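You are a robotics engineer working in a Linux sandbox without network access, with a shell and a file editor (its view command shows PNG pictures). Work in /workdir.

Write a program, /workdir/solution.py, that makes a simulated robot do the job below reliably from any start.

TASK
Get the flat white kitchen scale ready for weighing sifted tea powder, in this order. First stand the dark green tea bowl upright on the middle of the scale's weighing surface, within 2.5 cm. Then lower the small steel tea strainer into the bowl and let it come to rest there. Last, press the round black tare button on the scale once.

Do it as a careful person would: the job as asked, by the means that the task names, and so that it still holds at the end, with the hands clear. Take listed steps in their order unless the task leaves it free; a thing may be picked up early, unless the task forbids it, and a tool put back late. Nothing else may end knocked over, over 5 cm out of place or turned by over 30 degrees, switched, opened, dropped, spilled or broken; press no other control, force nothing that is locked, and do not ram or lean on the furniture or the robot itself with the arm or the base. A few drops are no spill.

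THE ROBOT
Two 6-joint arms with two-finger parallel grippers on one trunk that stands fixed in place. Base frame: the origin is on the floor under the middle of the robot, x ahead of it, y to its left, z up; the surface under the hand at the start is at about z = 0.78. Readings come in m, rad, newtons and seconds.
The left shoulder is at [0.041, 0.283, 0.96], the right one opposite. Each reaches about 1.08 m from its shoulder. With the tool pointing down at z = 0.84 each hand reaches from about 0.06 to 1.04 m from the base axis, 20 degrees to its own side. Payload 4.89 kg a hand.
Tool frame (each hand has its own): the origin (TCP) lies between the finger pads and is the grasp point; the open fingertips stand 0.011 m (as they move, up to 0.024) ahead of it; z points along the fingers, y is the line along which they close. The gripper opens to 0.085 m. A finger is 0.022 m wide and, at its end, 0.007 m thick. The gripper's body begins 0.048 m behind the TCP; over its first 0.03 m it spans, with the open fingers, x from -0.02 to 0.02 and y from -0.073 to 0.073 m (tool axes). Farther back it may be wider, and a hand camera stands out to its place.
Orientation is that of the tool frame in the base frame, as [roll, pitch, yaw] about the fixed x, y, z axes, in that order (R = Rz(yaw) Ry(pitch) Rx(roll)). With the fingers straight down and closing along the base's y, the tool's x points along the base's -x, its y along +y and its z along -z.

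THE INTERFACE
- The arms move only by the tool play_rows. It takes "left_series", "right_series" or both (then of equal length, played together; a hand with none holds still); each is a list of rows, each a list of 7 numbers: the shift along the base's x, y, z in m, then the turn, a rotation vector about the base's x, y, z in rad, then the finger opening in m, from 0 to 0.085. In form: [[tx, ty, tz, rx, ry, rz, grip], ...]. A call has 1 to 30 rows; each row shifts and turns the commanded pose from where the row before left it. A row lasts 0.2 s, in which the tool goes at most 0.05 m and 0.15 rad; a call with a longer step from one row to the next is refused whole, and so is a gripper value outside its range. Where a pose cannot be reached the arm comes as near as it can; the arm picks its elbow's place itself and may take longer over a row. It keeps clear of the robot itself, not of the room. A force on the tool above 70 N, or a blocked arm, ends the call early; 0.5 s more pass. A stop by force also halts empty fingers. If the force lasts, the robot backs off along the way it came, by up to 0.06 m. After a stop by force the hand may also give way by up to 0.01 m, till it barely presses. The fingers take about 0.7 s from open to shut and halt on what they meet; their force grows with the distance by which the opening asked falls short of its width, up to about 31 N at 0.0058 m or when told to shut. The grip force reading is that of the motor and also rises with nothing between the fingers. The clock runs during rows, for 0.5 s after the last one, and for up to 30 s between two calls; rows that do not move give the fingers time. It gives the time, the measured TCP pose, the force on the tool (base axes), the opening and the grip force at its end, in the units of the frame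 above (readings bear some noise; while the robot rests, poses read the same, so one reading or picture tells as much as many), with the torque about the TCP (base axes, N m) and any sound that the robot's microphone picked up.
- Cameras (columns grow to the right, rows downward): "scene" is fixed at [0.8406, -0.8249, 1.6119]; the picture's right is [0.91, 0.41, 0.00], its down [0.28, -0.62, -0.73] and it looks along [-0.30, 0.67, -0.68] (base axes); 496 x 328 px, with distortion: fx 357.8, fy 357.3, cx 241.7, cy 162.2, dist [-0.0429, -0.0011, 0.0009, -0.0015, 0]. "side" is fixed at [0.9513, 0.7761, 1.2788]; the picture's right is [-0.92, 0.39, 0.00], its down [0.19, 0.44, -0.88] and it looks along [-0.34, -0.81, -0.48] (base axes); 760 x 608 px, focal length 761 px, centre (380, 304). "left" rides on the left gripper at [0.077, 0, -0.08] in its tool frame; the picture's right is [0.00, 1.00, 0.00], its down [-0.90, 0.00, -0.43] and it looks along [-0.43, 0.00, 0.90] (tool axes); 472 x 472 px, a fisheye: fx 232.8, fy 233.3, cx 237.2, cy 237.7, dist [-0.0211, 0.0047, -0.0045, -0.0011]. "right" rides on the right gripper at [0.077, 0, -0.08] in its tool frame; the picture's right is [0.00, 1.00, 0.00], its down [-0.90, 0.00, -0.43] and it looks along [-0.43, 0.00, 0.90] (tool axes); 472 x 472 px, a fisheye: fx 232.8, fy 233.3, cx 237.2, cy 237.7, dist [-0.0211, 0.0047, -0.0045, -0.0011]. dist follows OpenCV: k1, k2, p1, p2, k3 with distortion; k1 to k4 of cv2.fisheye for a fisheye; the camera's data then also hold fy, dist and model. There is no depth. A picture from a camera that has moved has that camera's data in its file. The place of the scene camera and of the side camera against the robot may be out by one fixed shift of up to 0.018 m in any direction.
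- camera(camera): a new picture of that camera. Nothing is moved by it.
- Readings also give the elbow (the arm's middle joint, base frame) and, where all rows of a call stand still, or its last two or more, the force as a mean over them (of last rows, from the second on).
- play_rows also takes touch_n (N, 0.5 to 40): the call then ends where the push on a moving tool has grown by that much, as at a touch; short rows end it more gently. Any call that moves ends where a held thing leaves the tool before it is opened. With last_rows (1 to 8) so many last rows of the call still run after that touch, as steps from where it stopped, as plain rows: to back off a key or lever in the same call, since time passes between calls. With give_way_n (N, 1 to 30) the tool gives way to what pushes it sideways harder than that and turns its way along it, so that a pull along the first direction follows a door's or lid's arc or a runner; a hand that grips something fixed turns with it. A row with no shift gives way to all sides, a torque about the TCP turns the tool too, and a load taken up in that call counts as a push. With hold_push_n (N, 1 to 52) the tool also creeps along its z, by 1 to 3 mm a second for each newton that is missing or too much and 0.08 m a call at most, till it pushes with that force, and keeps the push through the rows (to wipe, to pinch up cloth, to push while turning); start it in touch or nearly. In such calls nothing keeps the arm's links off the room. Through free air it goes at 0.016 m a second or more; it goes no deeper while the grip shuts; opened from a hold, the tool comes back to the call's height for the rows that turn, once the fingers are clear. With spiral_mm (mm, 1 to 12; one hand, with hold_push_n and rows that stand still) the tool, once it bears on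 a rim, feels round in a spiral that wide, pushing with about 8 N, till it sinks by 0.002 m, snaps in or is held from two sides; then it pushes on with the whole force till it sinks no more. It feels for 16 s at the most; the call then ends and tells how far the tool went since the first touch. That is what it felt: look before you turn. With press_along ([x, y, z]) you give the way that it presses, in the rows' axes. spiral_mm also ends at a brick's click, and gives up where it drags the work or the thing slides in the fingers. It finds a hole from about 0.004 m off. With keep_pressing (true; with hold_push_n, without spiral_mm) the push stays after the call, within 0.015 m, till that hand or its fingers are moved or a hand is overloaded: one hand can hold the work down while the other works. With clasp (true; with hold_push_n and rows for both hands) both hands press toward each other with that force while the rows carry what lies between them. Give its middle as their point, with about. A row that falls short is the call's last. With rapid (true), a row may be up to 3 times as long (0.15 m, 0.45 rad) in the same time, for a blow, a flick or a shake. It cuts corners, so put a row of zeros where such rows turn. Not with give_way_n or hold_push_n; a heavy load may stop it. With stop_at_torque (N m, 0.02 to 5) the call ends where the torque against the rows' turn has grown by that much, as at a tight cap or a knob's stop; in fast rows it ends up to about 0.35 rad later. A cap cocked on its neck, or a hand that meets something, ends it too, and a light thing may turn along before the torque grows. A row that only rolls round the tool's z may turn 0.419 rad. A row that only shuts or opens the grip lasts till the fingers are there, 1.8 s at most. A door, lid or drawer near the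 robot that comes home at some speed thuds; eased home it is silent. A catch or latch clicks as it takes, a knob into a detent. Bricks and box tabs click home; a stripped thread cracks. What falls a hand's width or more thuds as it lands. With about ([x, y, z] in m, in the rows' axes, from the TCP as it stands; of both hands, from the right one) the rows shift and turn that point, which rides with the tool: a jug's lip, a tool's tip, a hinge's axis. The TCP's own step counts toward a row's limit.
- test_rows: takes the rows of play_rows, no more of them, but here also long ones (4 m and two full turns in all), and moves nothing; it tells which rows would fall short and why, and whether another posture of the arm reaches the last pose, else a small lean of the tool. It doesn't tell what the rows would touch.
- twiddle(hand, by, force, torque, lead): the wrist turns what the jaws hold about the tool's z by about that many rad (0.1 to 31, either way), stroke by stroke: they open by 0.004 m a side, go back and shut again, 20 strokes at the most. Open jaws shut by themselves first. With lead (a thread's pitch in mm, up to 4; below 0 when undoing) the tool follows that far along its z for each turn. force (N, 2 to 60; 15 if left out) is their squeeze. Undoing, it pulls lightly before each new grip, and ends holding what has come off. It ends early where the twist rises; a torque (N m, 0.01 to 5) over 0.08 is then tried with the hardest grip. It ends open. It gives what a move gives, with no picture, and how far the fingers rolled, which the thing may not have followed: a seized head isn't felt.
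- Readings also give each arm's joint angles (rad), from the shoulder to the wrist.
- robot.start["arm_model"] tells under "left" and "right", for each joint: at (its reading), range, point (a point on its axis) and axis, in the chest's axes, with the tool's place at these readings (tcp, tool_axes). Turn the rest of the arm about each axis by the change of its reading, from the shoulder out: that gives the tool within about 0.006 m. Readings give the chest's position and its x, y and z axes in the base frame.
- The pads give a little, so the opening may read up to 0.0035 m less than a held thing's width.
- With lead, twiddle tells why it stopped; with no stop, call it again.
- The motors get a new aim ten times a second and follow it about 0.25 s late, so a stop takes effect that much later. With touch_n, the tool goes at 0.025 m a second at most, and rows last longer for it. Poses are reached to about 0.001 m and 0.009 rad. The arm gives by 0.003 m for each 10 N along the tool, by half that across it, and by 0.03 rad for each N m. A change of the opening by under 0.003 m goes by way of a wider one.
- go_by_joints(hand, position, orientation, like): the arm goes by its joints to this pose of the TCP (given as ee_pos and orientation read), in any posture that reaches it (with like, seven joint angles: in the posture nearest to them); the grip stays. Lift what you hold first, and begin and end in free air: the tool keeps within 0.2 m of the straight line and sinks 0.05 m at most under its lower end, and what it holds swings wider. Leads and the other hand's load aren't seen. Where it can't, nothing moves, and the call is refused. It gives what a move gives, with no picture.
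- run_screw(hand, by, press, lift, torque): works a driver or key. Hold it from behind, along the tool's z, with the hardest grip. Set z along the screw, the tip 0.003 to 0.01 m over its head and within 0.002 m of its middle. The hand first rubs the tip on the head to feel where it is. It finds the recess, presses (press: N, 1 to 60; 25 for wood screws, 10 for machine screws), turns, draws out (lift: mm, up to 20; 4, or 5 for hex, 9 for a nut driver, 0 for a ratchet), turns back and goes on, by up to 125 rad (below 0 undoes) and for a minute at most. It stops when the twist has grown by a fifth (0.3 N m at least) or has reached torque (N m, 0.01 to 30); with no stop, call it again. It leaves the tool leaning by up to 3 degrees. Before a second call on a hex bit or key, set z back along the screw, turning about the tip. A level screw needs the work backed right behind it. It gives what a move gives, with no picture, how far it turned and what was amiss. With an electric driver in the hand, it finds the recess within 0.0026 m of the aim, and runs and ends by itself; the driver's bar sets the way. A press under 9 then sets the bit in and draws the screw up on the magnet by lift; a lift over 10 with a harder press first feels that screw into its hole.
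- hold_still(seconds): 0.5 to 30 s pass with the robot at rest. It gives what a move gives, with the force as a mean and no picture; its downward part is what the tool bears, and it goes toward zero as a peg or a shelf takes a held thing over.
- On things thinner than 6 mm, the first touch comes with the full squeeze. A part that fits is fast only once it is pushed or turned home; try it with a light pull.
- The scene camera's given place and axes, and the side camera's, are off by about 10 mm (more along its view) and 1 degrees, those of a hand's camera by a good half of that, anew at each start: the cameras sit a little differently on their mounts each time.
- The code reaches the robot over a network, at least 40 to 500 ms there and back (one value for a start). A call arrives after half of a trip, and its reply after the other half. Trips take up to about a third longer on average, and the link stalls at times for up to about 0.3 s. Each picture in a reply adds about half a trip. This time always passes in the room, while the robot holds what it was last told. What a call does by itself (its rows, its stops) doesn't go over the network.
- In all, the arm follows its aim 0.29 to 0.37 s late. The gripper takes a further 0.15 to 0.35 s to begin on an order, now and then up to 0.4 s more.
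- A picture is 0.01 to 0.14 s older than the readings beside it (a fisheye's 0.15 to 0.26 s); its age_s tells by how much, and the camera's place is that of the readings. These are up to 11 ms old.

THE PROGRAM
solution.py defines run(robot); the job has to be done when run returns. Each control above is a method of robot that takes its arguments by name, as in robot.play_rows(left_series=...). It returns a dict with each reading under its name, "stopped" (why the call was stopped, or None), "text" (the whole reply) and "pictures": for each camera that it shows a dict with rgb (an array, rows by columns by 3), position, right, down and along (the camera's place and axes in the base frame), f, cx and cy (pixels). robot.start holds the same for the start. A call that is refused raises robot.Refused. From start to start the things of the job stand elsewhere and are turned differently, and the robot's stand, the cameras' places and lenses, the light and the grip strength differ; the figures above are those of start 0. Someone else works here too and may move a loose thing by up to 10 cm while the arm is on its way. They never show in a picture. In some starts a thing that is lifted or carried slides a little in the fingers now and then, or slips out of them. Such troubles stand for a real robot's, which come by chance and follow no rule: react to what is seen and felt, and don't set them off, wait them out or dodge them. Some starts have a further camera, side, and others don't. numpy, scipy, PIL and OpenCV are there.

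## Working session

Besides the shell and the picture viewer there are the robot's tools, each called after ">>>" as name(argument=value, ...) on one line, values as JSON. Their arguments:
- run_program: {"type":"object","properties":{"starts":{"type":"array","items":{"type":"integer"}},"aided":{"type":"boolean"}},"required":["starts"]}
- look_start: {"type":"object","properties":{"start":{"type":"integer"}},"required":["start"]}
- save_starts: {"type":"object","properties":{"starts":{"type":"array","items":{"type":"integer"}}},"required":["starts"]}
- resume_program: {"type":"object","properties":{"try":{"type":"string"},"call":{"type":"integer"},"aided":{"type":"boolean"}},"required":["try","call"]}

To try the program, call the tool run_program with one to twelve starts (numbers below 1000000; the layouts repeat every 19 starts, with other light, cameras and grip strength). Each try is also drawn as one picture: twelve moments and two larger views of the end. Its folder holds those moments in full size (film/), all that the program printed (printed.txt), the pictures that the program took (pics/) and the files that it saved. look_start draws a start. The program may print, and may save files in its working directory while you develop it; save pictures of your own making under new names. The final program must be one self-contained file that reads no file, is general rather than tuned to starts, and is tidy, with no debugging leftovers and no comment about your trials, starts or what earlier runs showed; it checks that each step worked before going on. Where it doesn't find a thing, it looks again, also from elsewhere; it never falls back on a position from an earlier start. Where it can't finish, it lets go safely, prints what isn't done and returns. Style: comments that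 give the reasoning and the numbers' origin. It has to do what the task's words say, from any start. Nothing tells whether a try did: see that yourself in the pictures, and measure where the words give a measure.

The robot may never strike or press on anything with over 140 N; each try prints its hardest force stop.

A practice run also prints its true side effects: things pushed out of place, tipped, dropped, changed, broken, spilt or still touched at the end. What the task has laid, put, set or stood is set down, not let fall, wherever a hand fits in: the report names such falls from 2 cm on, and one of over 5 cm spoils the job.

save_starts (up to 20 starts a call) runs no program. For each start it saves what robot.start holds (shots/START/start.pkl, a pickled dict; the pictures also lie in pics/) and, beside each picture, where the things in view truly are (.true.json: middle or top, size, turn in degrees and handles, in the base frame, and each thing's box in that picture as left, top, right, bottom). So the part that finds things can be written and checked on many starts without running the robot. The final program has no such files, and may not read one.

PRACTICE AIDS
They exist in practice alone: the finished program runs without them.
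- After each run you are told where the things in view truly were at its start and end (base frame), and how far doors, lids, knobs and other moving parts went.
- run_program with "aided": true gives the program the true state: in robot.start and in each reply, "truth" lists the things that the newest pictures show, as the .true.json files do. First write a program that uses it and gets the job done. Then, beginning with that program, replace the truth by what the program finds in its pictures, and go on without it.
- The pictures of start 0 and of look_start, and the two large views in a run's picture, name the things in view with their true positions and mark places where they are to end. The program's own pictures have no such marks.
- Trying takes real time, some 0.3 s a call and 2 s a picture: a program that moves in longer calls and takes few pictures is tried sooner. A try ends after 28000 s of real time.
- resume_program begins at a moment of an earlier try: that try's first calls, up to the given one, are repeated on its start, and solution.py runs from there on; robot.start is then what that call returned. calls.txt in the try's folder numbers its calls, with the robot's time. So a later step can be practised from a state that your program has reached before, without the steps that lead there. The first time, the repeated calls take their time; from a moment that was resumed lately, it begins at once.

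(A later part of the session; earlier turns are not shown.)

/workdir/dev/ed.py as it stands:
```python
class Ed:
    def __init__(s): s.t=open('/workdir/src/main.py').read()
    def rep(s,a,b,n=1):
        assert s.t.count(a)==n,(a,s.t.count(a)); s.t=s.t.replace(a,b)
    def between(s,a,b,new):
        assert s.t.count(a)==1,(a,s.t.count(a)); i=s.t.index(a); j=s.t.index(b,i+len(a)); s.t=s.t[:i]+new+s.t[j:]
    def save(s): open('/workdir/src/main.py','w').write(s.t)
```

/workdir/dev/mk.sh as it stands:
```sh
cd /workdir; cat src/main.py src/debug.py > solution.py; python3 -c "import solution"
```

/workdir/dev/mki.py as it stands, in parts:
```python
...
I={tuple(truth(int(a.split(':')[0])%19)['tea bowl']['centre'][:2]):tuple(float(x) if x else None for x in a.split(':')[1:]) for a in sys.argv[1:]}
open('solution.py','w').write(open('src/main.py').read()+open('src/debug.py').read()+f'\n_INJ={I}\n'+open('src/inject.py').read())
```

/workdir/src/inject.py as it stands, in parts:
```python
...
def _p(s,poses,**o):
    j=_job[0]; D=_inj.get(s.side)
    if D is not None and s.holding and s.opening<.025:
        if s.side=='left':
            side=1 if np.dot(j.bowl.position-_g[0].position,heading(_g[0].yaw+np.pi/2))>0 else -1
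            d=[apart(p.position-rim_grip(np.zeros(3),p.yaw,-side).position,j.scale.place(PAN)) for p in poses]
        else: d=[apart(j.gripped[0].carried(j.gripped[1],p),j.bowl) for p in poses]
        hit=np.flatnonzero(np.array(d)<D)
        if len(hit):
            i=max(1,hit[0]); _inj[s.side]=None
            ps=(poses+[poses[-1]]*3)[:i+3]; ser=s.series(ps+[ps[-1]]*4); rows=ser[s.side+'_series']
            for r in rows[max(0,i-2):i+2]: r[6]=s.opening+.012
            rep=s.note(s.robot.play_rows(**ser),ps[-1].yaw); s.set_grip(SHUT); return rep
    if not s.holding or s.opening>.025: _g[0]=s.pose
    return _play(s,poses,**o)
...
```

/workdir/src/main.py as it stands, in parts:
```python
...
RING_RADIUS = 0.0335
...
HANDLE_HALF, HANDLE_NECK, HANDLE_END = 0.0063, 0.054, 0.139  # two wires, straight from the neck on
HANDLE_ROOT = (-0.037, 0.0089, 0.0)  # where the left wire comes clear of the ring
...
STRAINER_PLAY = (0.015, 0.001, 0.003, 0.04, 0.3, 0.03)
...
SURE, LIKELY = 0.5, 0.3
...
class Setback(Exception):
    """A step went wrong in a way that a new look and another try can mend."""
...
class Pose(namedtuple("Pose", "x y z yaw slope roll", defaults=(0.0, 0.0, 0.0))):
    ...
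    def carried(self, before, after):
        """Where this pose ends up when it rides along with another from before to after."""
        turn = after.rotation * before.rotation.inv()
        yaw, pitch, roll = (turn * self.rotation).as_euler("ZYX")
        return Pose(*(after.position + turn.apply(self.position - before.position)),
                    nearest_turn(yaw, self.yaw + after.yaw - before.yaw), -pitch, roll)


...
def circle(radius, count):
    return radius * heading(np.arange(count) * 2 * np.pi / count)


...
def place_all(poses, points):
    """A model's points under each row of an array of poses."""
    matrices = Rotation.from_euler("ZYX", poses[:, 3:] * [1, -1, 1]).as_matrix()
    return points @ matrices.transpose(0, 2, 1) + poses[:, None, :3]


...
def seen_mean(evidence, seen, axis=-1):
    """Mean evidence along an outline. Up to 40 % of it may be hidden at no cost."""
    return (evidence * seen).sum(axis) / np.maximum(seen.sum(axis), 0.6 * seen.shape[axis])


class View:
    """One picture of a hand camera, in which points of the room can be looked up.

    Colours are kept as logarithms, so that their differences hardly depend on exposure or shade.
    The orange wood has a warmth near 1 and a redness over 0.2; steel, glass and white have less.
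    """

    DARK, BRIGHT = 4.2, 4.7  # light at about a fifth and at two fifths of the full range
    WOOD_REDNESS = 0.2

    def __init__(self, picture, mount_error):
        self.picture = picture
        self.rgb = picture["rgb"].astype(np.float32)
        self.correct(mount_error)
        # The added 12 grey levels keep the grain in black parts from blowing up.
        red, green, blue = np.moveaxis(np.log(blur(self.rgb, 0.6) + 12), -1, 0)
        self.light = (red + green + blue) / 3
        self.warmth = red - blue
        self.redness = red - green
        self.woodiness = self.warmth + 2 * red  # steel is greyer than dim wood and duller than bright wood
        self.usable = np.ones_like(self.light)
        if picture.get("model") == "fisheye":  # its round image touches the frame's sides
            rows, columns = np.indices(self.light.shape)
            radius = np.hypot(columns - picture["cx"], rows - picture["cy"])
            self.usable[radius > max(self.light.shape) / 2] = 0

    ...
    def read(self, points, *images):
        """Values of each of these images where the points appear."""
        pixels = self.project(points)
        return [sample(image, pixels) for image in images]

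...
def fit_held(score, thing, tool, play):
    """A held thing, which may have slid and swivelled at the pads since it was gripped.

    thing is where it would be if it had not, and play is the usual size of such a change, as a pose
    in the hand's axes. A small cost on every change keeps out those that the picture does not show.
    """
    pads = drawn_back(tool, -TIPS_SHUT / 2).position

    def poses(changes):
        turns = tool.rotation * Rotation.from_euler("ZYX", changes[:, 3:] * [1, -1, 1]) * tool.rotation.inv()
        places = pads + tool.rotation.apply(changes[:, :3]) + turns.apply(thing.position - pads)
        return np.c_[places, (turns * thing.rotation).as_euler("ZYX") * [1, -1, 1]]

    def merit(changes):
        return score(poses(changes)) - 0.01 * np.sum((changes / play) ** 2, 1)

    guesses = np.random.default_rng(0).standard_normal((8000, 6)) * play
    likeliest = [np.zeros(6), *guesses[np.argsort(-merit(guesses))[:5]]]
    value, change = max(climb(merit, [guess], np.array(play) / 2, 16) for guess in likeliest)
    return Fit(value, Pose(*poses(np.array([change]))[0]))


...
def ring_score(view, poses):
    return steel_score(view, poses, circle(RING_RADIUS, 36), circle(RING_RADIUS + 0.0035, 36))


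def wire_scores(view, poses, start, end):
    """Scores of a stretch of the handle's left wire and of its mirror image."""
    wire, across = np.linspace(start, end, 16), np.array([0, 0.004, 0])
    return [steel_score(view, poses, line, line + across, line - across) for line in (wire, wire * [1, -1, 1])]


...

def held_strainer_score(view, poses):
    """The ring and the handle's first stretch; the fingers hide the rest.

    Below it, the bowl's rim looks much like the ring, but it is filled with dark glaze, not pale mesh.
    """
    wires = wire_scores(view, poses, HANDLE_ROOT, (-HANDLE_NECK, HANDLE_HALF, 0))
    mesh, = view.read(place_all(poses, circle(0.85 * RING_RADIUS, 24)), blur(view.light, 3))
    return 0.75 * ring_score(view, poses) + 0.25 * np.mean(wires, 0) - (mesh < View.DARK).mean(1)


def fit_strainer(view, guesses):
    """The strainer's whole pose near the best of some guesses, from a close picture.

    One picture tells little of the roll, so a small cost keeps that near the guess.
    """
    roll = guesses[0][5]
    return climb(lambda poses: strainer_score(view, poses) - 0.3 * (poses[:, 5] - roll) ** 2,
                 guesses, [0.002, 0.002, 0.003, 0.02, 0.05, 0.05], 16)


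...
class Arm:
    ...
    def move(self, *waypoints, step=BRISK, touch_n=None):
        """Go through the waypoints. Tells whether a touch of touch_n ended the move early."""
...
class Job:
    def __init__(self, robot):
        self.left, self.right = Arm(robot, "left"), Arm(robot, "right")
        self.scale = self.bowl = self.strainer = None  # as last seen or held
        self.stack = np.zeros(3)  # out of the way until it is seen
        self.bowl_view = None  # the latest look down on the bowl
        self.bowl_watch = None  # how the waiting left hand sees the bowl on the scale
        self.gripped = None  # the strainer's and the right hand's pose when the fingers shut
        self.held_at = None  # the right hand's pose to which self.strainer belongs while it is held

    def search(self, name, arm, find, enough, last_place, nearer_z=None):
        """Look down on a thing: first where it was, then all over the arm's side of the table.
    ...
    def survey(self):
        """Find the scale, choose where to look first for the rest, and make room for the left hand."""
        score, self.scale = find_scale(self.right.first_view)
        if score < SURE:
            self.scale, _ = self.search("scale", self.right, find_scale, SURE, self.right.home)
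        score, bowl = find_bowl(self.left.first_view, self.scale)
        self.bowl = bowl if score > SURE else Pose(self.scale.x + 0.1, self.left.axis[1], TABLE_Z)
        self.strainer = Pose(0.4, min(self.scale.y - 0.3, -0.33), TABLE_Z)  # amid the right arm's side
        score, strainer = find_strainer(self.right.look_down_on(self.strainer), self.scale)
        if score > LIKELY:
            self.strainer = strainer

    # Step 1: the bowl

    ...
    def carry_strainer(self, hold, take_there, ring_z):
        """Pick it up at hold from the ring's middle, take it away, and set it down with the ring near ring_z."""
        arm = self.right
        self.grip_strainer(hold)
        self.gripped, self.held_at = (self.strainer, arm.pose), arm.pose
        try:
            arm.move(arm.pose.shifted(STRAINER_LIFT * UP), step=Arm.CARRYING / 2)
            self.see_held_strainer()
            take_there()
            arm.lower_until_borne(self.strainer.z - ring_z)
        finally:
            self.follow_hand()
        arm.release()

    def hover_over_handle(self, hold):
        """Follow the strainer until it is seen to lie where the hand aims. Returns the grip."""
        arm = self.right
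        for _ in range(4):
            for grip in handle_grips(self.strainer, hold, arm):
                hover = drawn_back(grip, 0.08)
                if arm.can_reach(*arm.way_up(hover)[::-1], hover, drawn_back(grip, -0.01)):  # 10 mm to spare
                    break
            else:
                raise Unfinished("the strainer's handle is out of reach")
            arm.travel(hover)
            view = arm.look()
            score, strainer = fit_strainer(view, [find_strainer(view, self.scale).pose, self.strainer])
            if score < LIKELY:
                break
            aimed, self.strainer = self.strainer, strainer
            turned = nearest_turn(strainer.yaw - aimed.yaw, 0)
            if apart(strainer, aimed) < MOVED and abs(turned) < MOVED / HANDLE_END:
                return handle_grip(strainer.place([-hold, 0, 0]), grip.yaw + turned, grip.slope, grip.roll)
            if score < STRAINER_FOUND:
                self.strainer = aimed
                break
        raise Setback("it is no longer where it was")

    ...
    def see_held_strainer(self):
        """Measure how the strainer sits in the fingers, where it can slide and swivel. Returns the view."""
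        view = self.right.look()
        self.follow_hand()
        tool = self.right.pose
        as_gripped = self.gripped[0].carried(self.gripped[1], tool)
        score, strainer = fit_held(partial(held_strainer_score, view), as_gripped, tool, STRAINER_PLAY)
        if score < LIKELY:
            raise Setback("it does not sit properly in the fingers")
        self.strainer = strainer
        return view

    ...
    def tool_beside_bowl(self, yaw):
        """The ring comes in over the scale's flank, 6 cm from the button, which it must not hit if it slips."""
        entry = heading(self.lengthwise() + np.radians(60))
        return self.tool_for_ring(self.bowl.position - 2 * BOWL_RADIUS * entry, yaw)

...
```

```bash
cd /workdir && python3 - <<'E'
import sys; sys.path.insert(0,'dev')
from ed import Ed
e=Ed()
e.between('''def held_strainer_score(view, poses):''','''def fit_strainer(''','''def held_strainer_score(view, poses):
    """The ring and the handle's first stretch; the fingers hide the rest.

    The bowl's rim below looks much like the ring, but only the ring is a smooth band round grainy mesh.
    """
    wires = wire_scores(view, poses, HANDLE_ROOT, (-HANDLE_NECK, HANDLE_HALF, 0))
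    (mesh, _), (band, seen) = (view.read(place_all(poses, circle(share * RING_RADIUS, 24)), view.grain, view.usable)
                               for share in (0.85, 1))
    filled = seen_mean((mesh - band) / (mesh + band + View.SMOOTH), seen)
    return ring_score(view, poses) / 2 + filled / 3 + np.mean(wires, 0) / 6


''')
e.rep('''    WOOD_REDNESS = 0.2
''','''    WOOD_REDNESS = 0.2
    SMOOTH = 0.003  # the grain that the camera's noise alone gives
''')
e.rep('''        self.usable = np.ones_like(self.light)
''','''        self.grain = np.sqrt(np.maximum(cv2.cornerMinEigenVal(self.light, 7), 0))  # low on edges and lines
        self.usable = np.ones_like(self.light)
''')
e.rep('keep the grain in black parts','keep the noise in black parts')
e.rep('''which may have slid and swivelled at the pads since it was gripped.''','''which may have slid and swivelled at the pads.''')
e.rep('''        self.gripped = None  # the strainer's and the right hand's pose when the fingers shut
''','')
e.rep('''belongs while it is held
''','''belongs while it is held
        self.droop = 0.0  # how far the strainer has swivelled down since the fingers shut on it
''')
e.rep('self.gripped, self.held_at = (self.strainer, arm.pose), arm.pose','self.held_at, self.droop = arm.pose, 0.0')
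e.between('''        tool = self.right.pose
        as_gripped =''','''        if score < LIKELY:''','''        score, strainer = fit_held(partial(held_strainer_score, view), self.strainer, self.held_at, STRAINER_PLAY)
''')
e.rep('''        self.strainer = strainer
        return view
''','''        self.droop += self.strainer.slope - strainer.slope
        self.strainer = strainer
        return view
''')
e.rep('''        self.see_held_strainer()
        self.right.move(self.tool_beside_bowl(''','''        self.see_held_strainer()
        if self.droop > np.radians(20):  # twice the fit's error; here it can still be laid down safely
            raise Setback("it has slid in the fingers")
        self.right.move(self.tool_beside_bowl(''')
e.save()
t=open('src/inject.py').read().replace('j.gripped[0].carried(j.gripped[1],p)','j.strainer.carried(j.held_at,p)'); open('src/inject.py','w').write(t)
E
awk 'length>120{print FILENAME": "FNR": "length}' src/main.py; python3 dev/t_held2.py 'runs/00[78]*' 'runs/01*'; bash dev/mk.sh; cp src/main.py src/main_017.py
```

```text
149 203 
mean [ 0.79  2.15  0.17 -0.61  0.72] 
std [0.06 1.09 1.99 2.31 0.03] 
min [ 0.6   0.17 -5.24 -6.01  0.62] 
max [ 0.9   9.36 12.77  8.22  0.81]
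007_start0 16 [ 0.71  2.77  2.05 -2.58  0.68]
007_start0 18 [ 0.64  3.32  1.71 -2.24  0.71]
008_start10 18 [ 0.66  0.79 -0.11  0.65  0.72]
008_start16 16 [ 0.71  1.44  3.12 -2.1   0.71]
010_start13 39 [ 0.6   9.36 12.77  6.22  0.74]
010_start13 40 [ 0.7   2.2   0.39 -0.49  0.73]
010_start14 19 [ 0.61  0.17 -1.9   0.23  0.72]
011_start27 14 [ 0.68  1.72 -2.47 -0.75  0.72]
011_start29 14 [ 0.67  1.43 -0.23  1.44  0.74]
011_start37 20 [ 0.69  2.31  7.99 -0.13  0.73]
013_start1 39 [ 0.71  2.26 -0.83 -5.31  0.67]
014_start4 21 [0.7  3.83 6.11 4.66 0.66]
014_start4 23 [0.7  2.67 3.4  0.13 0.72]
014_start7 24 [0.73 3.48 2.98 8.22 0.78]
015_start13 28 [ 0.67  0.72 -1.06 -1.72  0.69]
015_start14 17 [ 0.63  0.91 -1.57 -2.8   0.75]
015_start6 21 [ 0.64  3.12 -1.67 -2.14  0.7 ]
015_start6 27 [ 0.71  2.38  1.3  -0.45  0.72]
016_start103 14 [ 0.7   1.69 -6.3  -6.79  0.73]
016_start105 14 [ 0.67  1.29 -0.43 -1.76  0.63]
016_start108 14 [ 0.64  1.5  -1.37 -1.58  0.7 ]
016_start109 17 [ 0.58  0.57 -0.69 -1.39  0.68]
016_start110 19 [0.71 0.43 2.29 3.12 0.72]
016_start110 21 [0.68 1.82 4.65 3.28 0.7 ]
016_start110 22 [0.69 1.14 1.97 1.21 0.72]
016_start110 23 [  0.54   5.79 -18.63 -10.41   0.7 ]
016_start110 24 [  0.69  24.74 -40.9  -33.82   0.7 ]
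016_start110 25 [  0.72  37.56 -22.28 -27.62   0.69]
016_start110 29 [  0.68   5.52 -29.64 -21.97   0.73]
016_start110 31 [ 0.76 13.56 -9.87 -9.03  0.7 ]
```

>>> run_program(starts=[110,106,4,37,13], aided=true)

```text
start 110: the program ran to its end; ended at 128 s after 73 calls; force stops 0; side effects: none; picture: runs/017_start110/film.png
truly, at the start (base frame, m): tea bowl middle [0.911, 0.324, 0.81], turned -96.0 degrees; kitchen scale pan top [0.748, -0.03, 0.798], turned -90.0 degrees; tea strainer middle [0.372, -0.418, 0.804], turned -145.0 degrees; kitchen scale tare button middle [0.644, -0.085, 0.799], slid to -0.0 (shut 0.0, open 0.002); plastic cup middle [0.682, 0.279, 0.926], turned -90.0 degrees; plastic cup middle [0.682, 0.279, 0.921], turned -90.0 degrees; plastic cup middle [0.682, 0.279, 0.916], turned -90.0 degrees; plastic cup middle [0.682, 0.279, 0.911], turned -90.0 degrees; plastic cup middle [0.682, 0.279, 0.906], turned -90.0 degrees; plastic cup middle [0.682, 0.279, 0.901], turned -90.0 degrees; plastic cup middle [0.682, 0.279, 0.896], turned -90.0 degrees; plastic cup middle [0.682, 0.279, 0.891], turned -90.0 degrees; plastic glove middle [0.709, -0.282, 0.782], its own corners [[0.602, -0.222, 0.78], [0.59, -0.365, 0.78], [0.726, -0.405, 0.796], [0.814, -0.217, 0.79]], 100% lying open; plastic glove middle [0.716, -0.291, 0.78], its own corners [[0.588, -0.24, 0.78], [0.604, -0.385, 0.78], [0.748, -0.42, 0.781], [0.862, -0.246, 0.78]], 100% lying open; plastic cup middle [0.682, 0.279, 0.886], turned -90.0 degrees; plastic cup middle [0.682, 0.279, 0.881], turned -90.0 degrees
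truly, at the end (base frame, m): tea bowl middle [0.751, -0.029, 0.828], turned -80.0 degrees; kitchen scale pan top [0.748, -0.03, 0.798], turned -90.0 degrees; tea strainer middle [0.751, -0.073, 0.855], turned 89.0 degrees; kitchen scale tare button middle [0.644, -0.085, 0.799], slid to -0.0 (shut 0.0, open 0.002); plastic cup middle [0.682, 0.279, 0.926], turned -90.0 degrees; plastic cup middle [0.682, 0.279, 0.921], turned -90.0 degrees; plastic cup middle [0.682, 0.279, 0.916], turned -90.0 degrees; plastic cup middle [0.682, 0.279, 0.911], turned -90.0 degrees; plastic cup middle [0.682, 0.279, 0.906], turned -90.0 degrees; plastic cup middle [0.682, 0.279, 0.901], turned -90.0 degrees; plastic cup middle [0.682, 0.279, 0.896], turned -90.0 degrees; plastic cup middle [0.682, 0.279, 0.891], turned -90.0 degrees; plastic cup middle [0.682, 0.279, 0.886], turned -90.0 degrees; plastic cup middle [0.682, 0.279, 0.881], turned -90.0 degrees; plastic cup middle [0.682, 0.279, 0.876], turned -90.0 degrees; plastic cup middle [0.682, 0.279, 0.872], turned -90.0 degrees
truly, parts that move: kitchen scale tare button slides from 0 (shut) to 2 (open) mm: -0 at the start, -0 to -0 on the way, -0 at the end
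Done: the bowl stands 3 mm from the middle of the scale, the strainer rests in it, and tare is pressed.

start 106: the program ran to its end; ended at 112 s after 69 calls; force stops 0; side effects: none; picture: runs/017_start106/film.png
truly, at the start (base frame, m): tea bowl middle [0.865, 0.402, 0.81], turned 90.0 degrees; kitchen scale pan top [0.698, -0.03, 0.798], turned -90.0 degrees; tea strainer middle [0.297, -0.356, 0.803], turned -2.0 degrees; kitchen scale tare button middle [0.594, -0.085, 0.799], slid to -0.0 (shut 0.0, open 0.002); plastic cup middle [0.632, 0.279, 0.926], turned -90.0 degrees; plastic cup middle [0.632, 0.279, 0.921], turned -90.0 degrees; plastic cup middle [0.632, 0.279, 0.916], turned -90.0 degrees; plastic cup middle [0.632, 0.279, 0.911], turned -90.0 degrees; plastic cup middle [0.632, 0.279, 0.906], turned -90.0 degrees; plastic cup middle [0.632, 0.279, 0.901], turned -90.0 degrees; plastic cup middle [0.632, 0.279, 0.896], turned -90.0 degrees; plastic cup middle [0.632, 0.279, 0.891], turned -90.0 degrees; plastic cup middle [0.632, 0.279, 0.886], turned -90.0 degrees; plastic cup middle [0.632, 0.279, 0.881], turned -90.0 degrees; plastic cup middle [0.632, 0.279, 0.876], turned -90.0 degrees; plastic cup middle [0.632, 0.279, 0.872], turned -90.0 degrees
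truly, at the end (base frame, m): tea bowl middle [0.699, -0.033, 0.828], turned 73.0 degrees; kitchen scale pan top [0.698, -0.03, 0.798], turned -90.0 degrees; tea strainer middle [0.699, -0.077, 0.855], turned 91.0 degrees; kitchen scale tare button middle [0.594, -0.085, 0.799], slid to -0.0 (shut 0.0, open 0.002); plastic cup middle [0.632, 0.279, 0.926], turned -90.0 degrees; plastic cup middle [0.632, 0.279, 0.921], turned -90.0 degrees; plastic cup middle [0.632, 0.279, 0.916], turned -90.0 degrees; plastic cup middle [0.632, 0.279, 0.911], turned -90.0 degrees; plastic cup middle [0.632, 0.279, 0.906], turned -90.0 degrees; plastic cup middle [0.632, 0.279, 0.901], turned -90.0 degrees; plastic cup middle [0.632, 0.279, 0.896], turned -90.0 degrees; plastic cup middle [0.632, 0.279, 0.891], turned -90.0 degrees; plastic cup middle [0.632, 0.279, 0.886], turned -90.0 degrees; plastic cup middle [0.632, 0.279, 0.881], turned -90.0 degrees; plastic cup middle [0.632, 0.279, 0.876], turned -90.0 degrees; plastic cup middle [0.632, 0.279, 0.872], turned -90.0 degrees
truly, parts that move: kitchen scale tare button slides from 0 (shut) to 2 (open) mm: -0 at the start, -0 to -0 on the way, -0 at the end
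Done: the bowl stands 4 mm from the middle of the scale, the strainer rests in it, and tare is pressed.

start 4: the program ran to its end; ended at 126 s after 68 calls; force stops 0; side effects: none; picture: runs/017_start4/film.png
truly, at the start (base frame, m): tea bowl middle [0.769, 0.346, 0.81], turned -166.0 degrees; kitchen scale pan top [0.698, -0.08, 0.798], turned -90.0 degrees; tea strainer middle [0.276, -0.368, 0.804], turned -61.0 degrees; kitchen scale tare button middle [0.594, -0.135, 0.799], slid to -0.0 (shut 0.0, open 0.002); plastic cup middle [0.632, 0.229, 0.926], turned -90.0 degrees; plastic cup middle [0.632, 0.229, 0.921], turned -90.0 degrees; plastic cup middle [0.632, 0.229, 0.916], turned -90.0 degrees; plastic cup middle [0.632, 0.229, 0.911], turned -90.0 degrees; plastic cup middle [0.632, 0.229, 0.906], turned -90.0 degrees; plastic cup middle [0.632, 0.229, 0.901], turned -90.0 degrees; plastic cup middle [0.632, 0.229, 0.896], turned -90.0 degrees; plastic cup middle [0.632, 0.229, 0.891], turned -90.0 degrees; plastic cup middle [0.632, 0.229, 0.886], turned -90.0 degrees; plastic cup middle [0.632, 0.229, 0.881], turned -90.0 degrees; plastic cup middle [0.632, 0.229, 0.876], turned -90.0 degrees; plastic cup middle [0.632, 0.229, 0.872], turned -90.0 degrees
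truly, at the end (base frame, m): tea bowl middle [0.699, -0.083, 0.828], turned 145.0 degrees; kitchen scale pan top [0.698, -0.08, 0.798], turned -90.0 degrees; tea strainer middle [0.702, -0.129, 0.857], turned 87.0 degrees; kitchen scale tare button middle [0.594, -0.135, 0.799], slid to -0.0 (shut 0.0, open 0.002); plastic cup middle [0.632, 0.229, 0.926], turned -90.0 degrees; plastic cup middle [0.632, 0.229, 0.921], turned -90.0 degrees; plastic cup middle [0.632, 0.229, 0.916], turned -90.0 degrees; plastic cup middle [0.632, 0.229, 0.911], turned -90.0 degrees; plastic cup middle [0.632, 0.229, 0.906], turned -90.0 degrees; plastic cup middle [0.632, 0.229, 0.901], turned -90.0 degrees; plastic cup middle [0.632, 0.229, 0.896], turned -90.0 degrees; plastic cup middle [0.632, 0.229, 0.891], turned -90.0 degrees; plastic cup middle [0.632, 0.229, 0.886], turned -90.0 degrees; plastic cup middle [0.632, 0.229, 0.881], turned -90.0 degrees; plastic cup middle [0.632, 0.229, 0.876], turned -90.0 degrees; plastic cup middle [0.632, 0.229, 0.872], turned -90.0 degrees
truly, parts that move: kitchen scale tare button slides from 0 (shut) to 2 (open) mm: -0 at the start, -0 to -0 on the way, -0 at the end
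Done: the bowl stands 1 mm from the middle of the scale, the strainer rests in it, and tare is pressed.

start 37: the program ran to its end; ended at 117 s after 71 calls; force stops 0; side effects: none; picture: runs/017_start37/film.png
truly, at the start (base frame, m): tea bowl middle [0.841, 0.378, 0.81], turned 41.0 degrees; kitchen scale pan top [0.698, 0.02, 0.798], turned -90.0 degrees; tea strainer middle [0.315, -0.309, 0.804], turned 29.0 degrees; kitchen scale tare button middle [0.594, -0.035, 0.799], slid to -0.0 (shut 0.0, open 0.002); plastic cup middle [0.632, 0.329, 0.926], turned -90.0 degrees; plastic cup middle [0.632, 0.329, 0.921], turned -90.0 degrees; plastic cup middle [0.632, 0.329, 0.916], turned -90.0 degrees; plastic cup middle [0.632, 0.329, 0.911], turned -90.0 degrees; plastic cup middle [0.632, 0.329, 0.906], turned -90.0 degrees; plastic cup middle [0.632, 0.329, 0.901], turned -90.0 degrees; plastic cup middle [0.632, 0.329, 0.896], turned -90.0 degrees; plastic cup middle [0.632, 0.329, 0.891], turned -90.0 degrees; plastic cup middle [0.632, 0.329, 0.886], turned -90.0 degrees; plastic cup middle [0.632, 0.329, 0.881], turned -90.0 degrees; plastic cup middle [0.632, 0.329, 0.876], turned -90.0 degrees; plastic cup middle [0.632, 0.329, 0.872], turned -90.0 degrees
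truly, at the end (base frame, m): tea bowl middle [0.695, 0.021, 0.828], turned 19.0 degrees; kitchen scale pan top [0.698, 0.02, 0.798], turned -90.0 degrees; tea strainer middle [0.695, -0.026, 0.856], turned 89.0 degrees; kitchen scale tare button middle [0.594, -0.035, 0.799], slid to -0.0 (shut 0.0, open 0.002); plastic cup middle [0.632, 0.329, 0.926], turned -90.0 degrees; plastic cup middle [0.632, 0.329, 0.921], turned -90.0 degrees; plastic cup middle [0.632, 0.329, 0.916], turned -90.0 degrees; plastic cup middle [0.632, 0.329, 0.911], turned -90.0 degrees; plastic cup middle [0.632, 0.329, 0.906], turned -90.0 degrees; plastic cup middle [0.632, 0.329, 0.901], turned -90.0 degrees; plastic cup middle [0.632, 0.329, 0.896], turned -90.0 degrees; plastic cup middle [0.632, 0.329, 0.891], turned -90.0 degrees; plastic cup middle [0.632, 0.329, 0.886], turned -90.0 degrees; plastic cup middle [0.632, 0.329, 0.881], turned -90.0 degrees; plastic cup middle [0.632, 0.329, 0.876], turned -90.0 degrees; plastic cup middle [0.632, 0.329, 0.872], turned -90.0 degrees
truly, parts that move: kitchen scale tare button slides from 0 (shut) to 2 (open) mm: -0 at the start, -0 to -0 on the way, -0 at the end
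Done: the bowl stands 2 mm from the middle of the scale, the strainer rests in it, and tare is pressed.

start 13: the program ran to its end; ended at 112 s after 68 calls; force stops 0; side effects: none; picture: runs/017_start13/film.png
truly, at the start (base frame, m): tea bowl middle [0.876, 0.269, 0.81], turned 79.0 degrees; kitchen scale pan top [0.698, -0.08, 0.798], turned -90.0 degrees; tea strainer middle [0.291, -0.449, 0.804], turned -111.0 degrees; kitchen scale tare button middle [0.594, -0.135, 0.799], slid to -0.0 (shut 0.0, open 0.002); plastic cup middle [0.632, 0.229, 0.926], turned -90.0 degrees; plastic cup middle [0.632, 0.229, 0.921], turned -90.0 degrees; plastic cup middle [0.632, 0.229, 0.916], turned -90.0 degrees; plastic cup middle [0.632, 0.229, 0.911], turned -90.0 degrees; plastic cup middle [0.632, 0.229, 0.906], turned -90.0 degrees; plastic cup middle [0.632, 0.229, 0.901], turned -90.0 degrees; plastic cup middle [0.632, 0.229, 0.896], turned -90.0 degrees; plastic cup middle [0.632, 0.229, 0.891], turned -90.0 degrees; plastic cup middle [0.632, 0.229, 0.886], turned -90.0 degrees; plastic cup middle [0.632, 0.229, 0.881], turned -90.0 degrees; plastic cup middle [0.632, 0.229, 0.876], turned -90.0 degrees; plastic cup middle [0.632, 0.229, 0.872], turned -90.0 degrees
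truly, at the end (base frame, m): tea bowl middle [0.698, -0.085, 0.828], turned 96.0 degrees; kitchen scale pan top [0.698, -0.08, 0.798], turned -90.0 degrees; tea strainer middle [0.698, -0.131, 0.856], turned 88.0 degrees; kitchen scale tare button middle [0.594, -0.135, 0.799], slid to -0.0 (shut 0.0, open 0.002); plastic cup middle [0.632, 0.229, 0.926], turned -90.0 degrees; plastic cup middle [0.632, 0.229, 0.921], turned -90.0 degrees; plastic cup middle [0.632, 0.229, 0.916], turned -90.0 degrees; plastic cup middle [0.632, 0.229, 0.911], turned -90.0 degrees; plastic cup middle [0.632, 0.229, 0.906], turned -90.0 degrees; plastic cup middle [0.632, 0.229, 0.901], turned -90.0 degrees; plastic cup middle [0.632, 0.229, 0.896], turned -90.0 degrees; plastic cup middle [0.632, 0.229, 0.891], turned -90.0 degrees; plastic cup middle [0.632, 0.229, 0.886], turned -90.0 degrees; plastic cup middle [0.632, 0.229, 0.881], turned -90.0 degrees; plastic cup middle [0.632, 0.229, 0.876], turned -90.0 degrees; plastic cup middle [0.632, 0.229, 0.872], turned -90.0 degrees
truly, parts that move: kitchen scale tare button slides from 0 (shut) to 2 (open) mm: -0 at the start, -0 to -0 on the way, -0 at the end
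Done: the bowl stands 3 mm from the middle of the scale, the strainer rests in it, and tare is pressed.
```

```bash
cd /workdir && wc -l src/main.py && sed -n 1,420p src/main.py
```

```text
1234 src/main.py
"""Stand the tea bowl on the kitchen scale, rest the tea strainer in it, and press tare.

The left hand pinches the bowl's rim (the bowl is wider than the gripper opens). The right hand
takes the strainer by its handle and presses the button. Everything is found with the two hand
cameras, by fitting a small model of each thing to their pictures. Each step ends with a look at
its result and is done again if a thing was moved, missed or lost on the way.

Lengths are in m, angles in rad. A pose is (x, y, z, yaw, slope, roll) in the base frame: the
thing's own x axis heads along yaw and rises by slope, and roll turns it about that axis. The tool
points straight down at zero slope and roll, and its camera stands out toward yaw.
"""
from collections import namedtuple
from functools import partial
from itertools import product

import cv2
import numpy as np
from scipy import ndimage, optimize
from scipy.spatial.transform import Rotation

# ---------------------------------------------------------------------------------------------
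# Dimensions
# ---------------------------------------------------------------------------------------------

# From the robot's description.
TABLE_Z = 0.78
OPEN, SHUT = 0.085, 0.0
TIPS_OPEN, TIPS_SHUT = 0.011, 0.024  # how far the fingertips stand ahead of the TCP
CAMERA_OUT = 0.077  # how far the hand camera stands out from the tool's axis

# The things' own shapes, measured in calibrated pictures of them.
# An open finger pad's outline as its camera sees it (tool frame): 22 by 7 mm, with eased corners.
PAD_CORNERS = np.array([[0.0111, 0.0483, 0.0020], [0.0101, 0.0490, 0.0094], [0.0085, 0.0419, 0.0114],
                        [-0.0110, 0.0423, 0.0111], [-0.0106, 0.0421, -0.0227]])
# The bowl's origin is the middle of its rim.
BOWL_RADIUS = 0.0605
BOWL_HEIGHT = 0.057
WALL_RADIUS = 0.057  # to the middle of the wall, where the pads meet it
WALL_FLARE = np.radians(4)
# The scale's origin is the middle of its top, and its x axis points away from the display.
SCALE_HALF = np.array([0.11, 0.085])
SCALE_Z = TABLE_Z + 0.018
PAN = np.array([0.018, 0.0, 0.0])  # middle of the weighing surface: the top less the display's strip
BUTTON = np.array([-0.086, -0.055, 0.003])  # 21 mm across, with 2 mm of travel
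DISPLAY, DISPLAY_HALF = np.array([-0.086, 0.002, 0.0]), np.array([0.009, 0.029])
# The strainer's origin is the middle of its basket's ring, and its handle runs along -x.
RING_RADIUS = 0.0335
BASKET_DEPTH = 0.033
HANDLE_HALF, HANDLE_NECK, HANDLE_END = 0.0063, 0.054, 0.139  # two wires, straight from the neck on
HANDLE_ROOT = (-0.037, 0.0089, 0.0)  # where the left wire comes clear of the ring
LYING_HEIGHT, LYING_SLOPE = 0.035, np.radians(14)  # on the table, with the handle's end down
SEATED_HEIGHT, SEATED_SLOPE = 0.049, np.radians(-15)  # in the bowl, with the handle on the rim
# The stack of clear cups is the one thing on the bowl's way too tall to carry it over.
STACK_RADIUS, STACK_HEIGHT = 0.049, 0.2

# ---------------------------------------------------------------------------------------------
# Choices
# ---------------------------------------------------------------------------------------------

TRAVEL_Z = TABLE_Z + STACK_HEIGHT + 0.09  # an empty hand passes well over the stack
CLEAR_Z = SCALE_Z + BOWL_HEIGHT + 0.06  # the fingertips are over the bowl and the strainer's handle
# Pointing down, the tool reaches 0.9 from where the arm's first axis meets the table's plane.
EASY_REACH = 0.87
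STACK_GAP = 0.015  # the least gap to the stack: the error of its place
PAN_LIMIT = 0.025  # the task's tolerance for the bowl
PAN_AIM = 0.015  # what is accepted at first: leaves 10 mm for the cameras' error and for nudges
RIM_BITE = 0.024  # the wall is straight for this far below the rim, then it curves in
BOWL_LIFT = 0.05  # clears the small dishes (0.03) and the scale, and keeps a fall short
STRAINER_LIFT = 0.035  # likewise clears what lies flat on the table
# From the ring's middle. The handle is highest over the table next to the ring, and this is as near
# as leaves the fingers 10 mm outside the bowl when the strainer is seated.
HANDLE_GRIP = 0.08
NECK_GRIP = 0.05  # the pads just clear the ring, and their tips stay 14 mm over the table
RING_OVER_RIM = BASKET_DEPTH + 0.02  # the basket passes 20 mm over the bowl's rim
# How far a held thing may shift at the pads, as poses in the hand's axes. Flat pads let it slide
# along their faces and swivel about the line of closing; the curved rim can also droop and turn.
BOWL_PLAY = (0.003, 0.001, 0.006, 0.08, 0.12, 0.06)
STRAINER_PLAY = (0.015, 0.001, 0.003, 0.04, 0.3, 0.03)
MOVED = 0.02  # a thing seen this far from its place was moved; the cameras' error is smaller
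ATTEMPTS = 8  # for each step

# A fit's score runs from 0 (nothing there) to 1 (the whole outline shows). Half of an outline is
# proof of a thing that is known to be near, and a little less is worth a closer look.
SURE, LIKELY = 0.5, 0.3
# In a search, a fit has to beat the look-alikes: a dark jar matches half of the bowl's rim, and a
# small dish matches the strainer's ring, which makes a third of its score.
BOWL_FOUND, STRAINER_FOUND = 0.6, 0.5

UP = np.array([0.0, 0.0, 1.0])


class Setback(Exception):
    """A step went wrong in a way that a new look and another try can mend."""


class Unfinished(Exception):
    """The job cannot be completed."""


# ---------------------------------------------------------------------------------------------
# Geometry
# ---------------------------------------------------------------------------------------------

class Pose(namedtuple("Pose", "x y z yaw slope roll", defaults=(0.0, 0.0, 0.0))):
    @property
    def position(self):
        return np.array(self[:3])

    @property
    def rotation(self):
        return Rotation.from_euler("ZYX", [self.yaw, -self.slope, self.roll])

    @property
    def tool_rotation(self):
        """The tool frame of a hand at this pose, which has its z downward."""
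        return self.rotation * Rotation.from_euler("x", np.pi)

    def place(self, points):
        """Points of the thing's own frame in the base frame."""
        return self.rotation.apply(points) + self.position

    def shifted(self, shift):
        return Pose(*(self.position + shift), *self[3:])

    def carried(self, before, after):
        """Where this pose ends up when it rides along with another from before to after."""
        turn = after.rotation * before.rotation.inv()
        yaw, pitch, roll = (turn * self.rotation).as_euler("ZYX")
        return Pose(*(after.position + turn.apply(self.position - before.position)),
                    nearest_turn(yaw, self.yaw + after.yaw - before.yaw), -pitch, roll)


Fit = namedtuple("Fit", "score pose")


def nearest_turn(angle, near):
    """The same direction as angle, counted within half a turn of near."""
    return (angle - near + np.pi) % (2 * np.pi) - np.pi + near


def heading(angle):
    return np.stack([np.cos(angle), np.sin(angle), np.zeros_like(angle, float)], -1)


def unit(vectors):
    return vectors / (np.linalg.norm(vectors, axis=-1, keepdims=True) + 1e-12)


def at_height(point, z):
    return np.array([point[0], point[1], z])


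def apart(one, other):
    """Level distance between points or poses."""
    return np.linalg.norm(np.asarray(one)[..., :2] - np.asarray(other)[..., :2], axis=-1)


def drawn_back(tool, distance):
    return tool.shifted(-distance * tool.tool_rotation.apply(UP))


def circle(radius, count):
    return radius * heading(np.arange(count) * 2 * np.pi / count)


def level_grid(centre, reach, step):
    offsets = np.arange(-reach, reach + step / 2, step)
    x, y = np.meshgrid(offsets, offsets, indexing="ij")
    return np.stack([x, y, np.zeros_like(x)], -1) + centre


def place_all(poses, points):
    """A model's points under each row of an array of poses."""
    matrices = Rotation.from_euler("ZYX", poses[:, 3:] * [1, -1, 1]).as_matrix()
    return points @ matrices.transpose(0, 2, 1) + poses[:, None, :3]


# ---------------------------------------------------------------------------------------------
# Pictures
# ---------------------------------------------------------------------------------------------

def sample(image, pixels):
    """Bilinear values of an image at an array of (column, row) places; 0 outside it."""
    places = pixels.astype(np.float32).reshape(len(pixels), -1, 2)
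    return cv2.remap(image, places, None, cv2.INTER_LINEAR).reshape(pixels.shape[:-1])


def blur(image, sigma):
    return cv2.GaussianBlur(image.astype(np.float32), (0, 0), sigma)


def seen_mean(evidence, seen, axis=-1):
    """Mean evidence along an outline. Up to 40 % of it may be hidden at no cost."""
    return (evidence * seen).sum(axis) / np.maximum(seen.sum(axis), 0.6 * seen.shape[axis])


class View:
    """One picture of a hand camera, in which points of the room can be looked up.

    Colours are kept as logarithms, so that their differences hardly depend on exposure or shade.
    The orange wood has a warmth near 1 and a redness over 0.2; steel, glass and white have less.
    """

    DARK, BRIGHT = 4.2, 4.7  # light at about a fifth and at two fifths of the full range
    WOOD_REDNESS = 0.2
    SMOOTH = 0.003  # the grain that the camera's noise alone gives

    def __init__(self, picture, mount_error):
        self.picture = picture
        self.rgb = picture["rgb"].astype(np.float32)
        self.correct(mount_error)
        # The added 12 grey levels keep the noise in black parts from blowing up.
        red, green, blue = np.moveaxis(np.log(blur(self.rgb, 0.6) + 12), -1, 0)
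        self.light = (red + green + blue) / 3
        self.warmth = red - blue
        self.redness = red - green
        self.woodiness = self.warmth + 2 * red  # steel is greyer than dim wood and duller than bright wood
        self.grain = np.sqrt(np.maximum(cv2.cornerMinEigenVal(self.light, 7), 0))  # low on edges and lines
        self.usable = np.ones_like(self.light)
        if picture.get("model") == "fisheye":  # its round image touches the frame's sides
            rows, columns = np.indices(self.light.shape)
            radius = np.hypot(columns - picture["cx"], rows - picture["cy"])
            self.usable[radius > max(self.light.shape) / 2] = 0

    def correct(self, mount_error):
        """Shift and turn the camera from its stated place, in its own axes."""
        axes = np.column_stack([self.picture[name] for name in ("right", "down", "along")])
        self.position = self.picture["position"] + axes @ mount_error[:3]
        self.axes = axes @ Rotation.from_rotvec(mount_error[3:]).as_matrix()

    def project(self, points):
        """Pixels of points of the base frame, by OpenCV's lens models."""
        lens = self.picture
        x, y, z = np.moveaxis((points - self.position) @ self.axes, -1, 0)
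        # Both models are cut off well outside the picture, before their polynomials fold back.
        if lens.get("model") == "fisheye":
            radius = np.hypot(x, y) + 1e-12
            angle = np.minimum(np.arctan2(radius, z), 1.5)
            gain = angle * np.polyval([*lens["dist"][::-1], 1], angle**2) / radius
            x, y = x * gain, y * gain
        else:
            k1, k2, p1, p2, k3 = lens.get("dist", np.zeros(5))
            x, y = np.clip(np.array([x, y]) / np.maximum(z, 1e-3), -2, 2)
            r2 = x * x + y * y
            gain = np.polyval([k3, k2, k1, 1], r2)
            x, y = (x * gain + 2 * p1 * x * y + p2 * (r2 + 2 * x * x),
                    y * gain + 2 * p2 * x * y + p1 * (r2 + 2 * y * y))
        return np.stack([lens["cx"] + lens["f"] * x, lens["cy"] + lens.get("fy", lens["f"]) * y], -1)

    def read(self, points, *images):
        """Values of each of these images where the points appear."""
        pixels = self.project(points)
        return [sample(image, pixels) for image in images]

    def hide_gripper(self, tool, opening):
        """Mark what the hand's own pads, links and palm cover, each with 2 mm to spare."""
        inner = opening / 2 - 0.002
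        # The fingers swing on an arc, so their tips draw back mostly when they are nearly open.
        tip = np.interp(opening, [SHUT, OPEN / 2, OPEN], [TIPS_SHUT, TIPS_SHUT - 0.002, TIPS_OPEN]) + 0.002
        pad = [(inner, tip), (inner + 0.012, tip), (inner + 0.018, tip - 0.04), (inner, tip - 0.046)]
        links = [(inner, tip - 0.04), (inner + 0.034, tip - 0.036), (0.078, -0.06), (0.01, -0.07)]
        palm = [(0, -0.056), (0.04, -0.056), (0.078, -0.06), (0.06, -0.11), (0, -0.11)]
        for side, (profile, half) in product((1, -1), ((pad, 0.013), (links, 0.02), (palm, 0.035))):
            corners = [(x, side * y, z) for y, z in profile for x in (-half, 0, half)]
            pixels = self.project(tool.tool_rotation.apply(corners) + tool.position)
            cv2.fillConvexPoly(self.usable, cv2.convexHull(pixels.round().astype(np.int32)), 0)


def find_mount_error(picture, tool):
    """How a hand camera sits off its stated place, from where the open pads appear.

    Returns the fit's score and the correction for View.
    """
    view = View(picture, np.zeros(6))
    ways_out = np.array([[0, 1, 0], [0, 0, 1], [0, -1, 0], [0, -1, 0]])
    outline = np.array([np.array([point, unit(end - start), way_out]) * mirror
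                        for mirror in ([1, 1, 1], [1, -1, 1])
                        for start, end, way_out, count in zip(PAD_CORNERS, PAD_CORNERS[1:], ways_out, (4, 6, 8, 12))
                        for point in np.linspace(start, end, count + 2)[1:-1]])
    points, along, outward = (tool.tool_rotation.apply(outline[:, part]) for part in range(3))
    points += tool.position
    pixels = view.project(points)
    normals = unit(view.project(points + 1e-3 * along) - pixels)[:, ::-1] * [1, -1]
    normals *= np.sign(np.sum(normals * (view.project(points + 1e-3 * outward) - pixels), -1, keepdims=True))

    def contrast(places):  # the pads are darker than anything behind them
        step = sample(view.light, places + 1.5 * normals) - sample(view.light, places - 1.5 * normals)
        return np.clip(step / 0.5, -1, 1).mean(-1)

    # The stated errors: about 5 mm, more along the view, and half a degree. First try all shifts
    # up to three times that, then snap to the nearest edges and solve for shift and turn together.
    spread = np.array([0.005, 0.005, 0.008, 0.005, 0.005, 0.005])
    shifts = np.array(list(product(np.linspace(-3, 3, 29), repeat=3))) * spread[:3]
    error = np.r_[shifts[contrast(view.project(points - (shifts @ view.axes.T)[:, None])).argmax()], 0, 0, 0]
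    grey = blur(view.rgb.mean(-1), 0.6)

    def misfit(trial, edges):
        view.correct(trial)
        return np.r_[np.sum((view.project(points) - edges) * normals, -1), trial / spread]

    for _ in range(2):
        view.correct(error)
        across = view.project(points)[:, None] + np.linspace(-3, 3, 25)[:, None] * normals[:, None]
        rise = sample(grey, across + normals[:, None]) - sample(grey, across - normals[:, None])
        edges = across[np.arange(len(across)), rise.argmax(1)]
        error = optimize.least_squares(misfit, error, args=(edges,), loss="soft_l1", x_scale=spread).x
    view.correct(error)
    return float(contrast(view.project(points))), error


# ---------------------------------------------------------------------------------------------
# Finding things
# ---------------------------------------------------------------------------------------------

def climb(score, guesses, steps, rounds=8):
    """The best pose near the best guess, by trying ever smaller changes of about these steps."""
    guesses = np.array(guesses, float)
    values = score(guesses)
    best, value = guesses[values.argmax()], values.max()
    random = np.random.default_rng(0)
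    for size in np.geomspace(1, 0.08, rounds):
        trials = best + size * np.array(steps) * random.standard_normal((120, 6))
        values = score(trials)
        if values.max() > value:
            best, value = trials[values.argmax()], values.max()
    return Fit(float(value), Pose(*best))


def fit_held(score, thing, tool, play):
    """A held thing, which may have slid and swivelled at the pads.

    thing is where it would be if it had not, and play is the usual size of such a change, as a pose
    in the hand's axes. A small cost on every change keeps out those that the picture does not show.
    """
    pads = drawn_back(tool, -TIPS_SHUT / 2).position

    def poses(changes):
        turns = tool.rotation * Rotation.from_euler("ZYX", changes[:, 3:] * [1, -1, 1]) * tool.rotation.inv()
        places = pads + tool.rotation.apply(changes[:, :3]) + turns.apply(thing.position - pads)
        return np.c_[places, (turns * thing.rotation).as_euler("ZYX") * [1, -1, 1]]

    def merit(changes):
        return score(poses(changes)) - 0.01 * np.sum((changes / play) ** 2, 1)

    guesses = np.random.default_rng(0).standard_normal((8000, 6)) * play
    likeliest = [np.zeros(6), *guesses[np.argsort(-merit(guesses))[:5]]]
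    value, change = max(climb(merit, [guess], np.array(play) / 2, 16) for guess in likeliest)
    return Fit(value, Pose(*poses(np.array([change]))[0]))


def peaks(scores, grid, count, spacing):
    """The grid's points at the highest local maxima of a map."""
    top = np.argwhere(scores == ndimage.maximum_filter(scores, spacing))
    top = top[np.argsort(-scores[tuple(top.T)])[:count]]
    return grid[tuple(top.T)]


def round_spots(view, image, z, inner, outer, contrast, count):
    """Middles of the likeliest level discs at height z that are lower in image than around them."""
    step = 0.002
    grid = level_grid(at_height(view.position, z), min(0.46, 1.5 * (view.position[2] - z)), step)
    plan, usable = view.read(grid, image, view.usable)

    def around(values, radius):
        return np.array([cv2.warpAffine(values, np.array([[1, 0, -y], [0, 1, -x]]), values.shape[::-1])
                         for x, y, _ in circle(radius / step, 24)])

    evidence = np.tanh((around(plan, outer) - around(plan, inner)) / contrast)
    return peaks(seen_mean(evidence, around(usable, outer) * around(usable, inner), 0), grid, count, 15)


def bowl_score(view, poses):
    """How well the rim shows as the edge of a dark, green-glazed hollow."""
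    outside, inside, hollow = (place_all(poses, circle(BOWL_RADIUS + extra, 48)) for extra in (0.003, -0.005, -0.022))
    light_out, redness_out, seen_out = view.read(outside, view.light, view.redness, view.usable)
    light_in, redness_in, seen_in = view.read(inside, view.light, view.redness, view.usable)
    # In shade the wood is nearly as dark as the glaze, but it stays redder.
    edge = np.tanh((light_out - light_in + 1.5 * np.maximum(redness_out - redness_in, 0)) / 0.8)
    warmth, redness, seen = view.read(hollow, view.warmth, view.redness, view.usable)
    # In the olive glaze green is nearer to red than to blue; in wood, copper and grey it is not.
    green = np.clip(seen_mean(warmth - 2 * redness, seen) / 0.06, 0, 1)
    return seen_mean(edge, seen_out * seen_in) * (0.4 + 0.6 * green)


def fit_bowl(view, guess, loose=False):
    """The bowl near a guess. With loose, its height and tilt are open as well."""
    steps = [0.004, 0.004, 0.004, 0, 0.07, 0.07] if loose else [0.004, 0.004, 0, 0, 0, 0]
    return climb(lambda poses: bowl_score(view, poses), [guess], steps, 16 if loose else 8)


def find_bowl(view, scale):
    """The standing bowl, anywhere in the picture."""
    fits = []
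    for floor in (TABLE_Z, SCALE_Z):
        spots = round_spots(view, view.light, floor + BOWL_HEIGHT, BOWL_RADIUS - 0.007, BOWL_RADIUS + 0.005, 0.5, 6)
        fits += [fit_bowl(view, Pose(*spot)) for spot in spots if can_rest_on(floor, spot, scale)]
    return max(fits, default=Fit(0, Pose(*view.position)))


def beyond_scale(points, scale):
    """How far points lie outside the scale's outline; below 0 inside it."""
    own = (np.asarray(points)[..., :3] - scale.position) @ scale.rotation.as_matrix()
    return (np.abs(own[..., :2]) - SCALE_HALF).max(-1)


def can_rest_on(floor, point, scale):
    """Whether a thing there can stand on the table or on the scale; at the scale's edge, on either."""
    return beyond_scale(point, scale) * (1 if floor == TABLE_Z else -1) > -0.02


def steel_score(view, poses, line, *flanks):
    """How well a line of steel stands out from its flanks, be they dark, white or wood."""
    warmth, woodiness, light, seen = np.swapaxes(
        [view.read(place_all(poses, points), view.warmth, view.woodiness, view.light, view.usable)
         for points in (line, *flanks)], 0, 1)

    def dip(values):  # the lower flank counts most, or a plain edge would pass for a line
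        depths = values[1:] - values[0]
        return (depths.min(0) + depths.mean(0)) / 2
```

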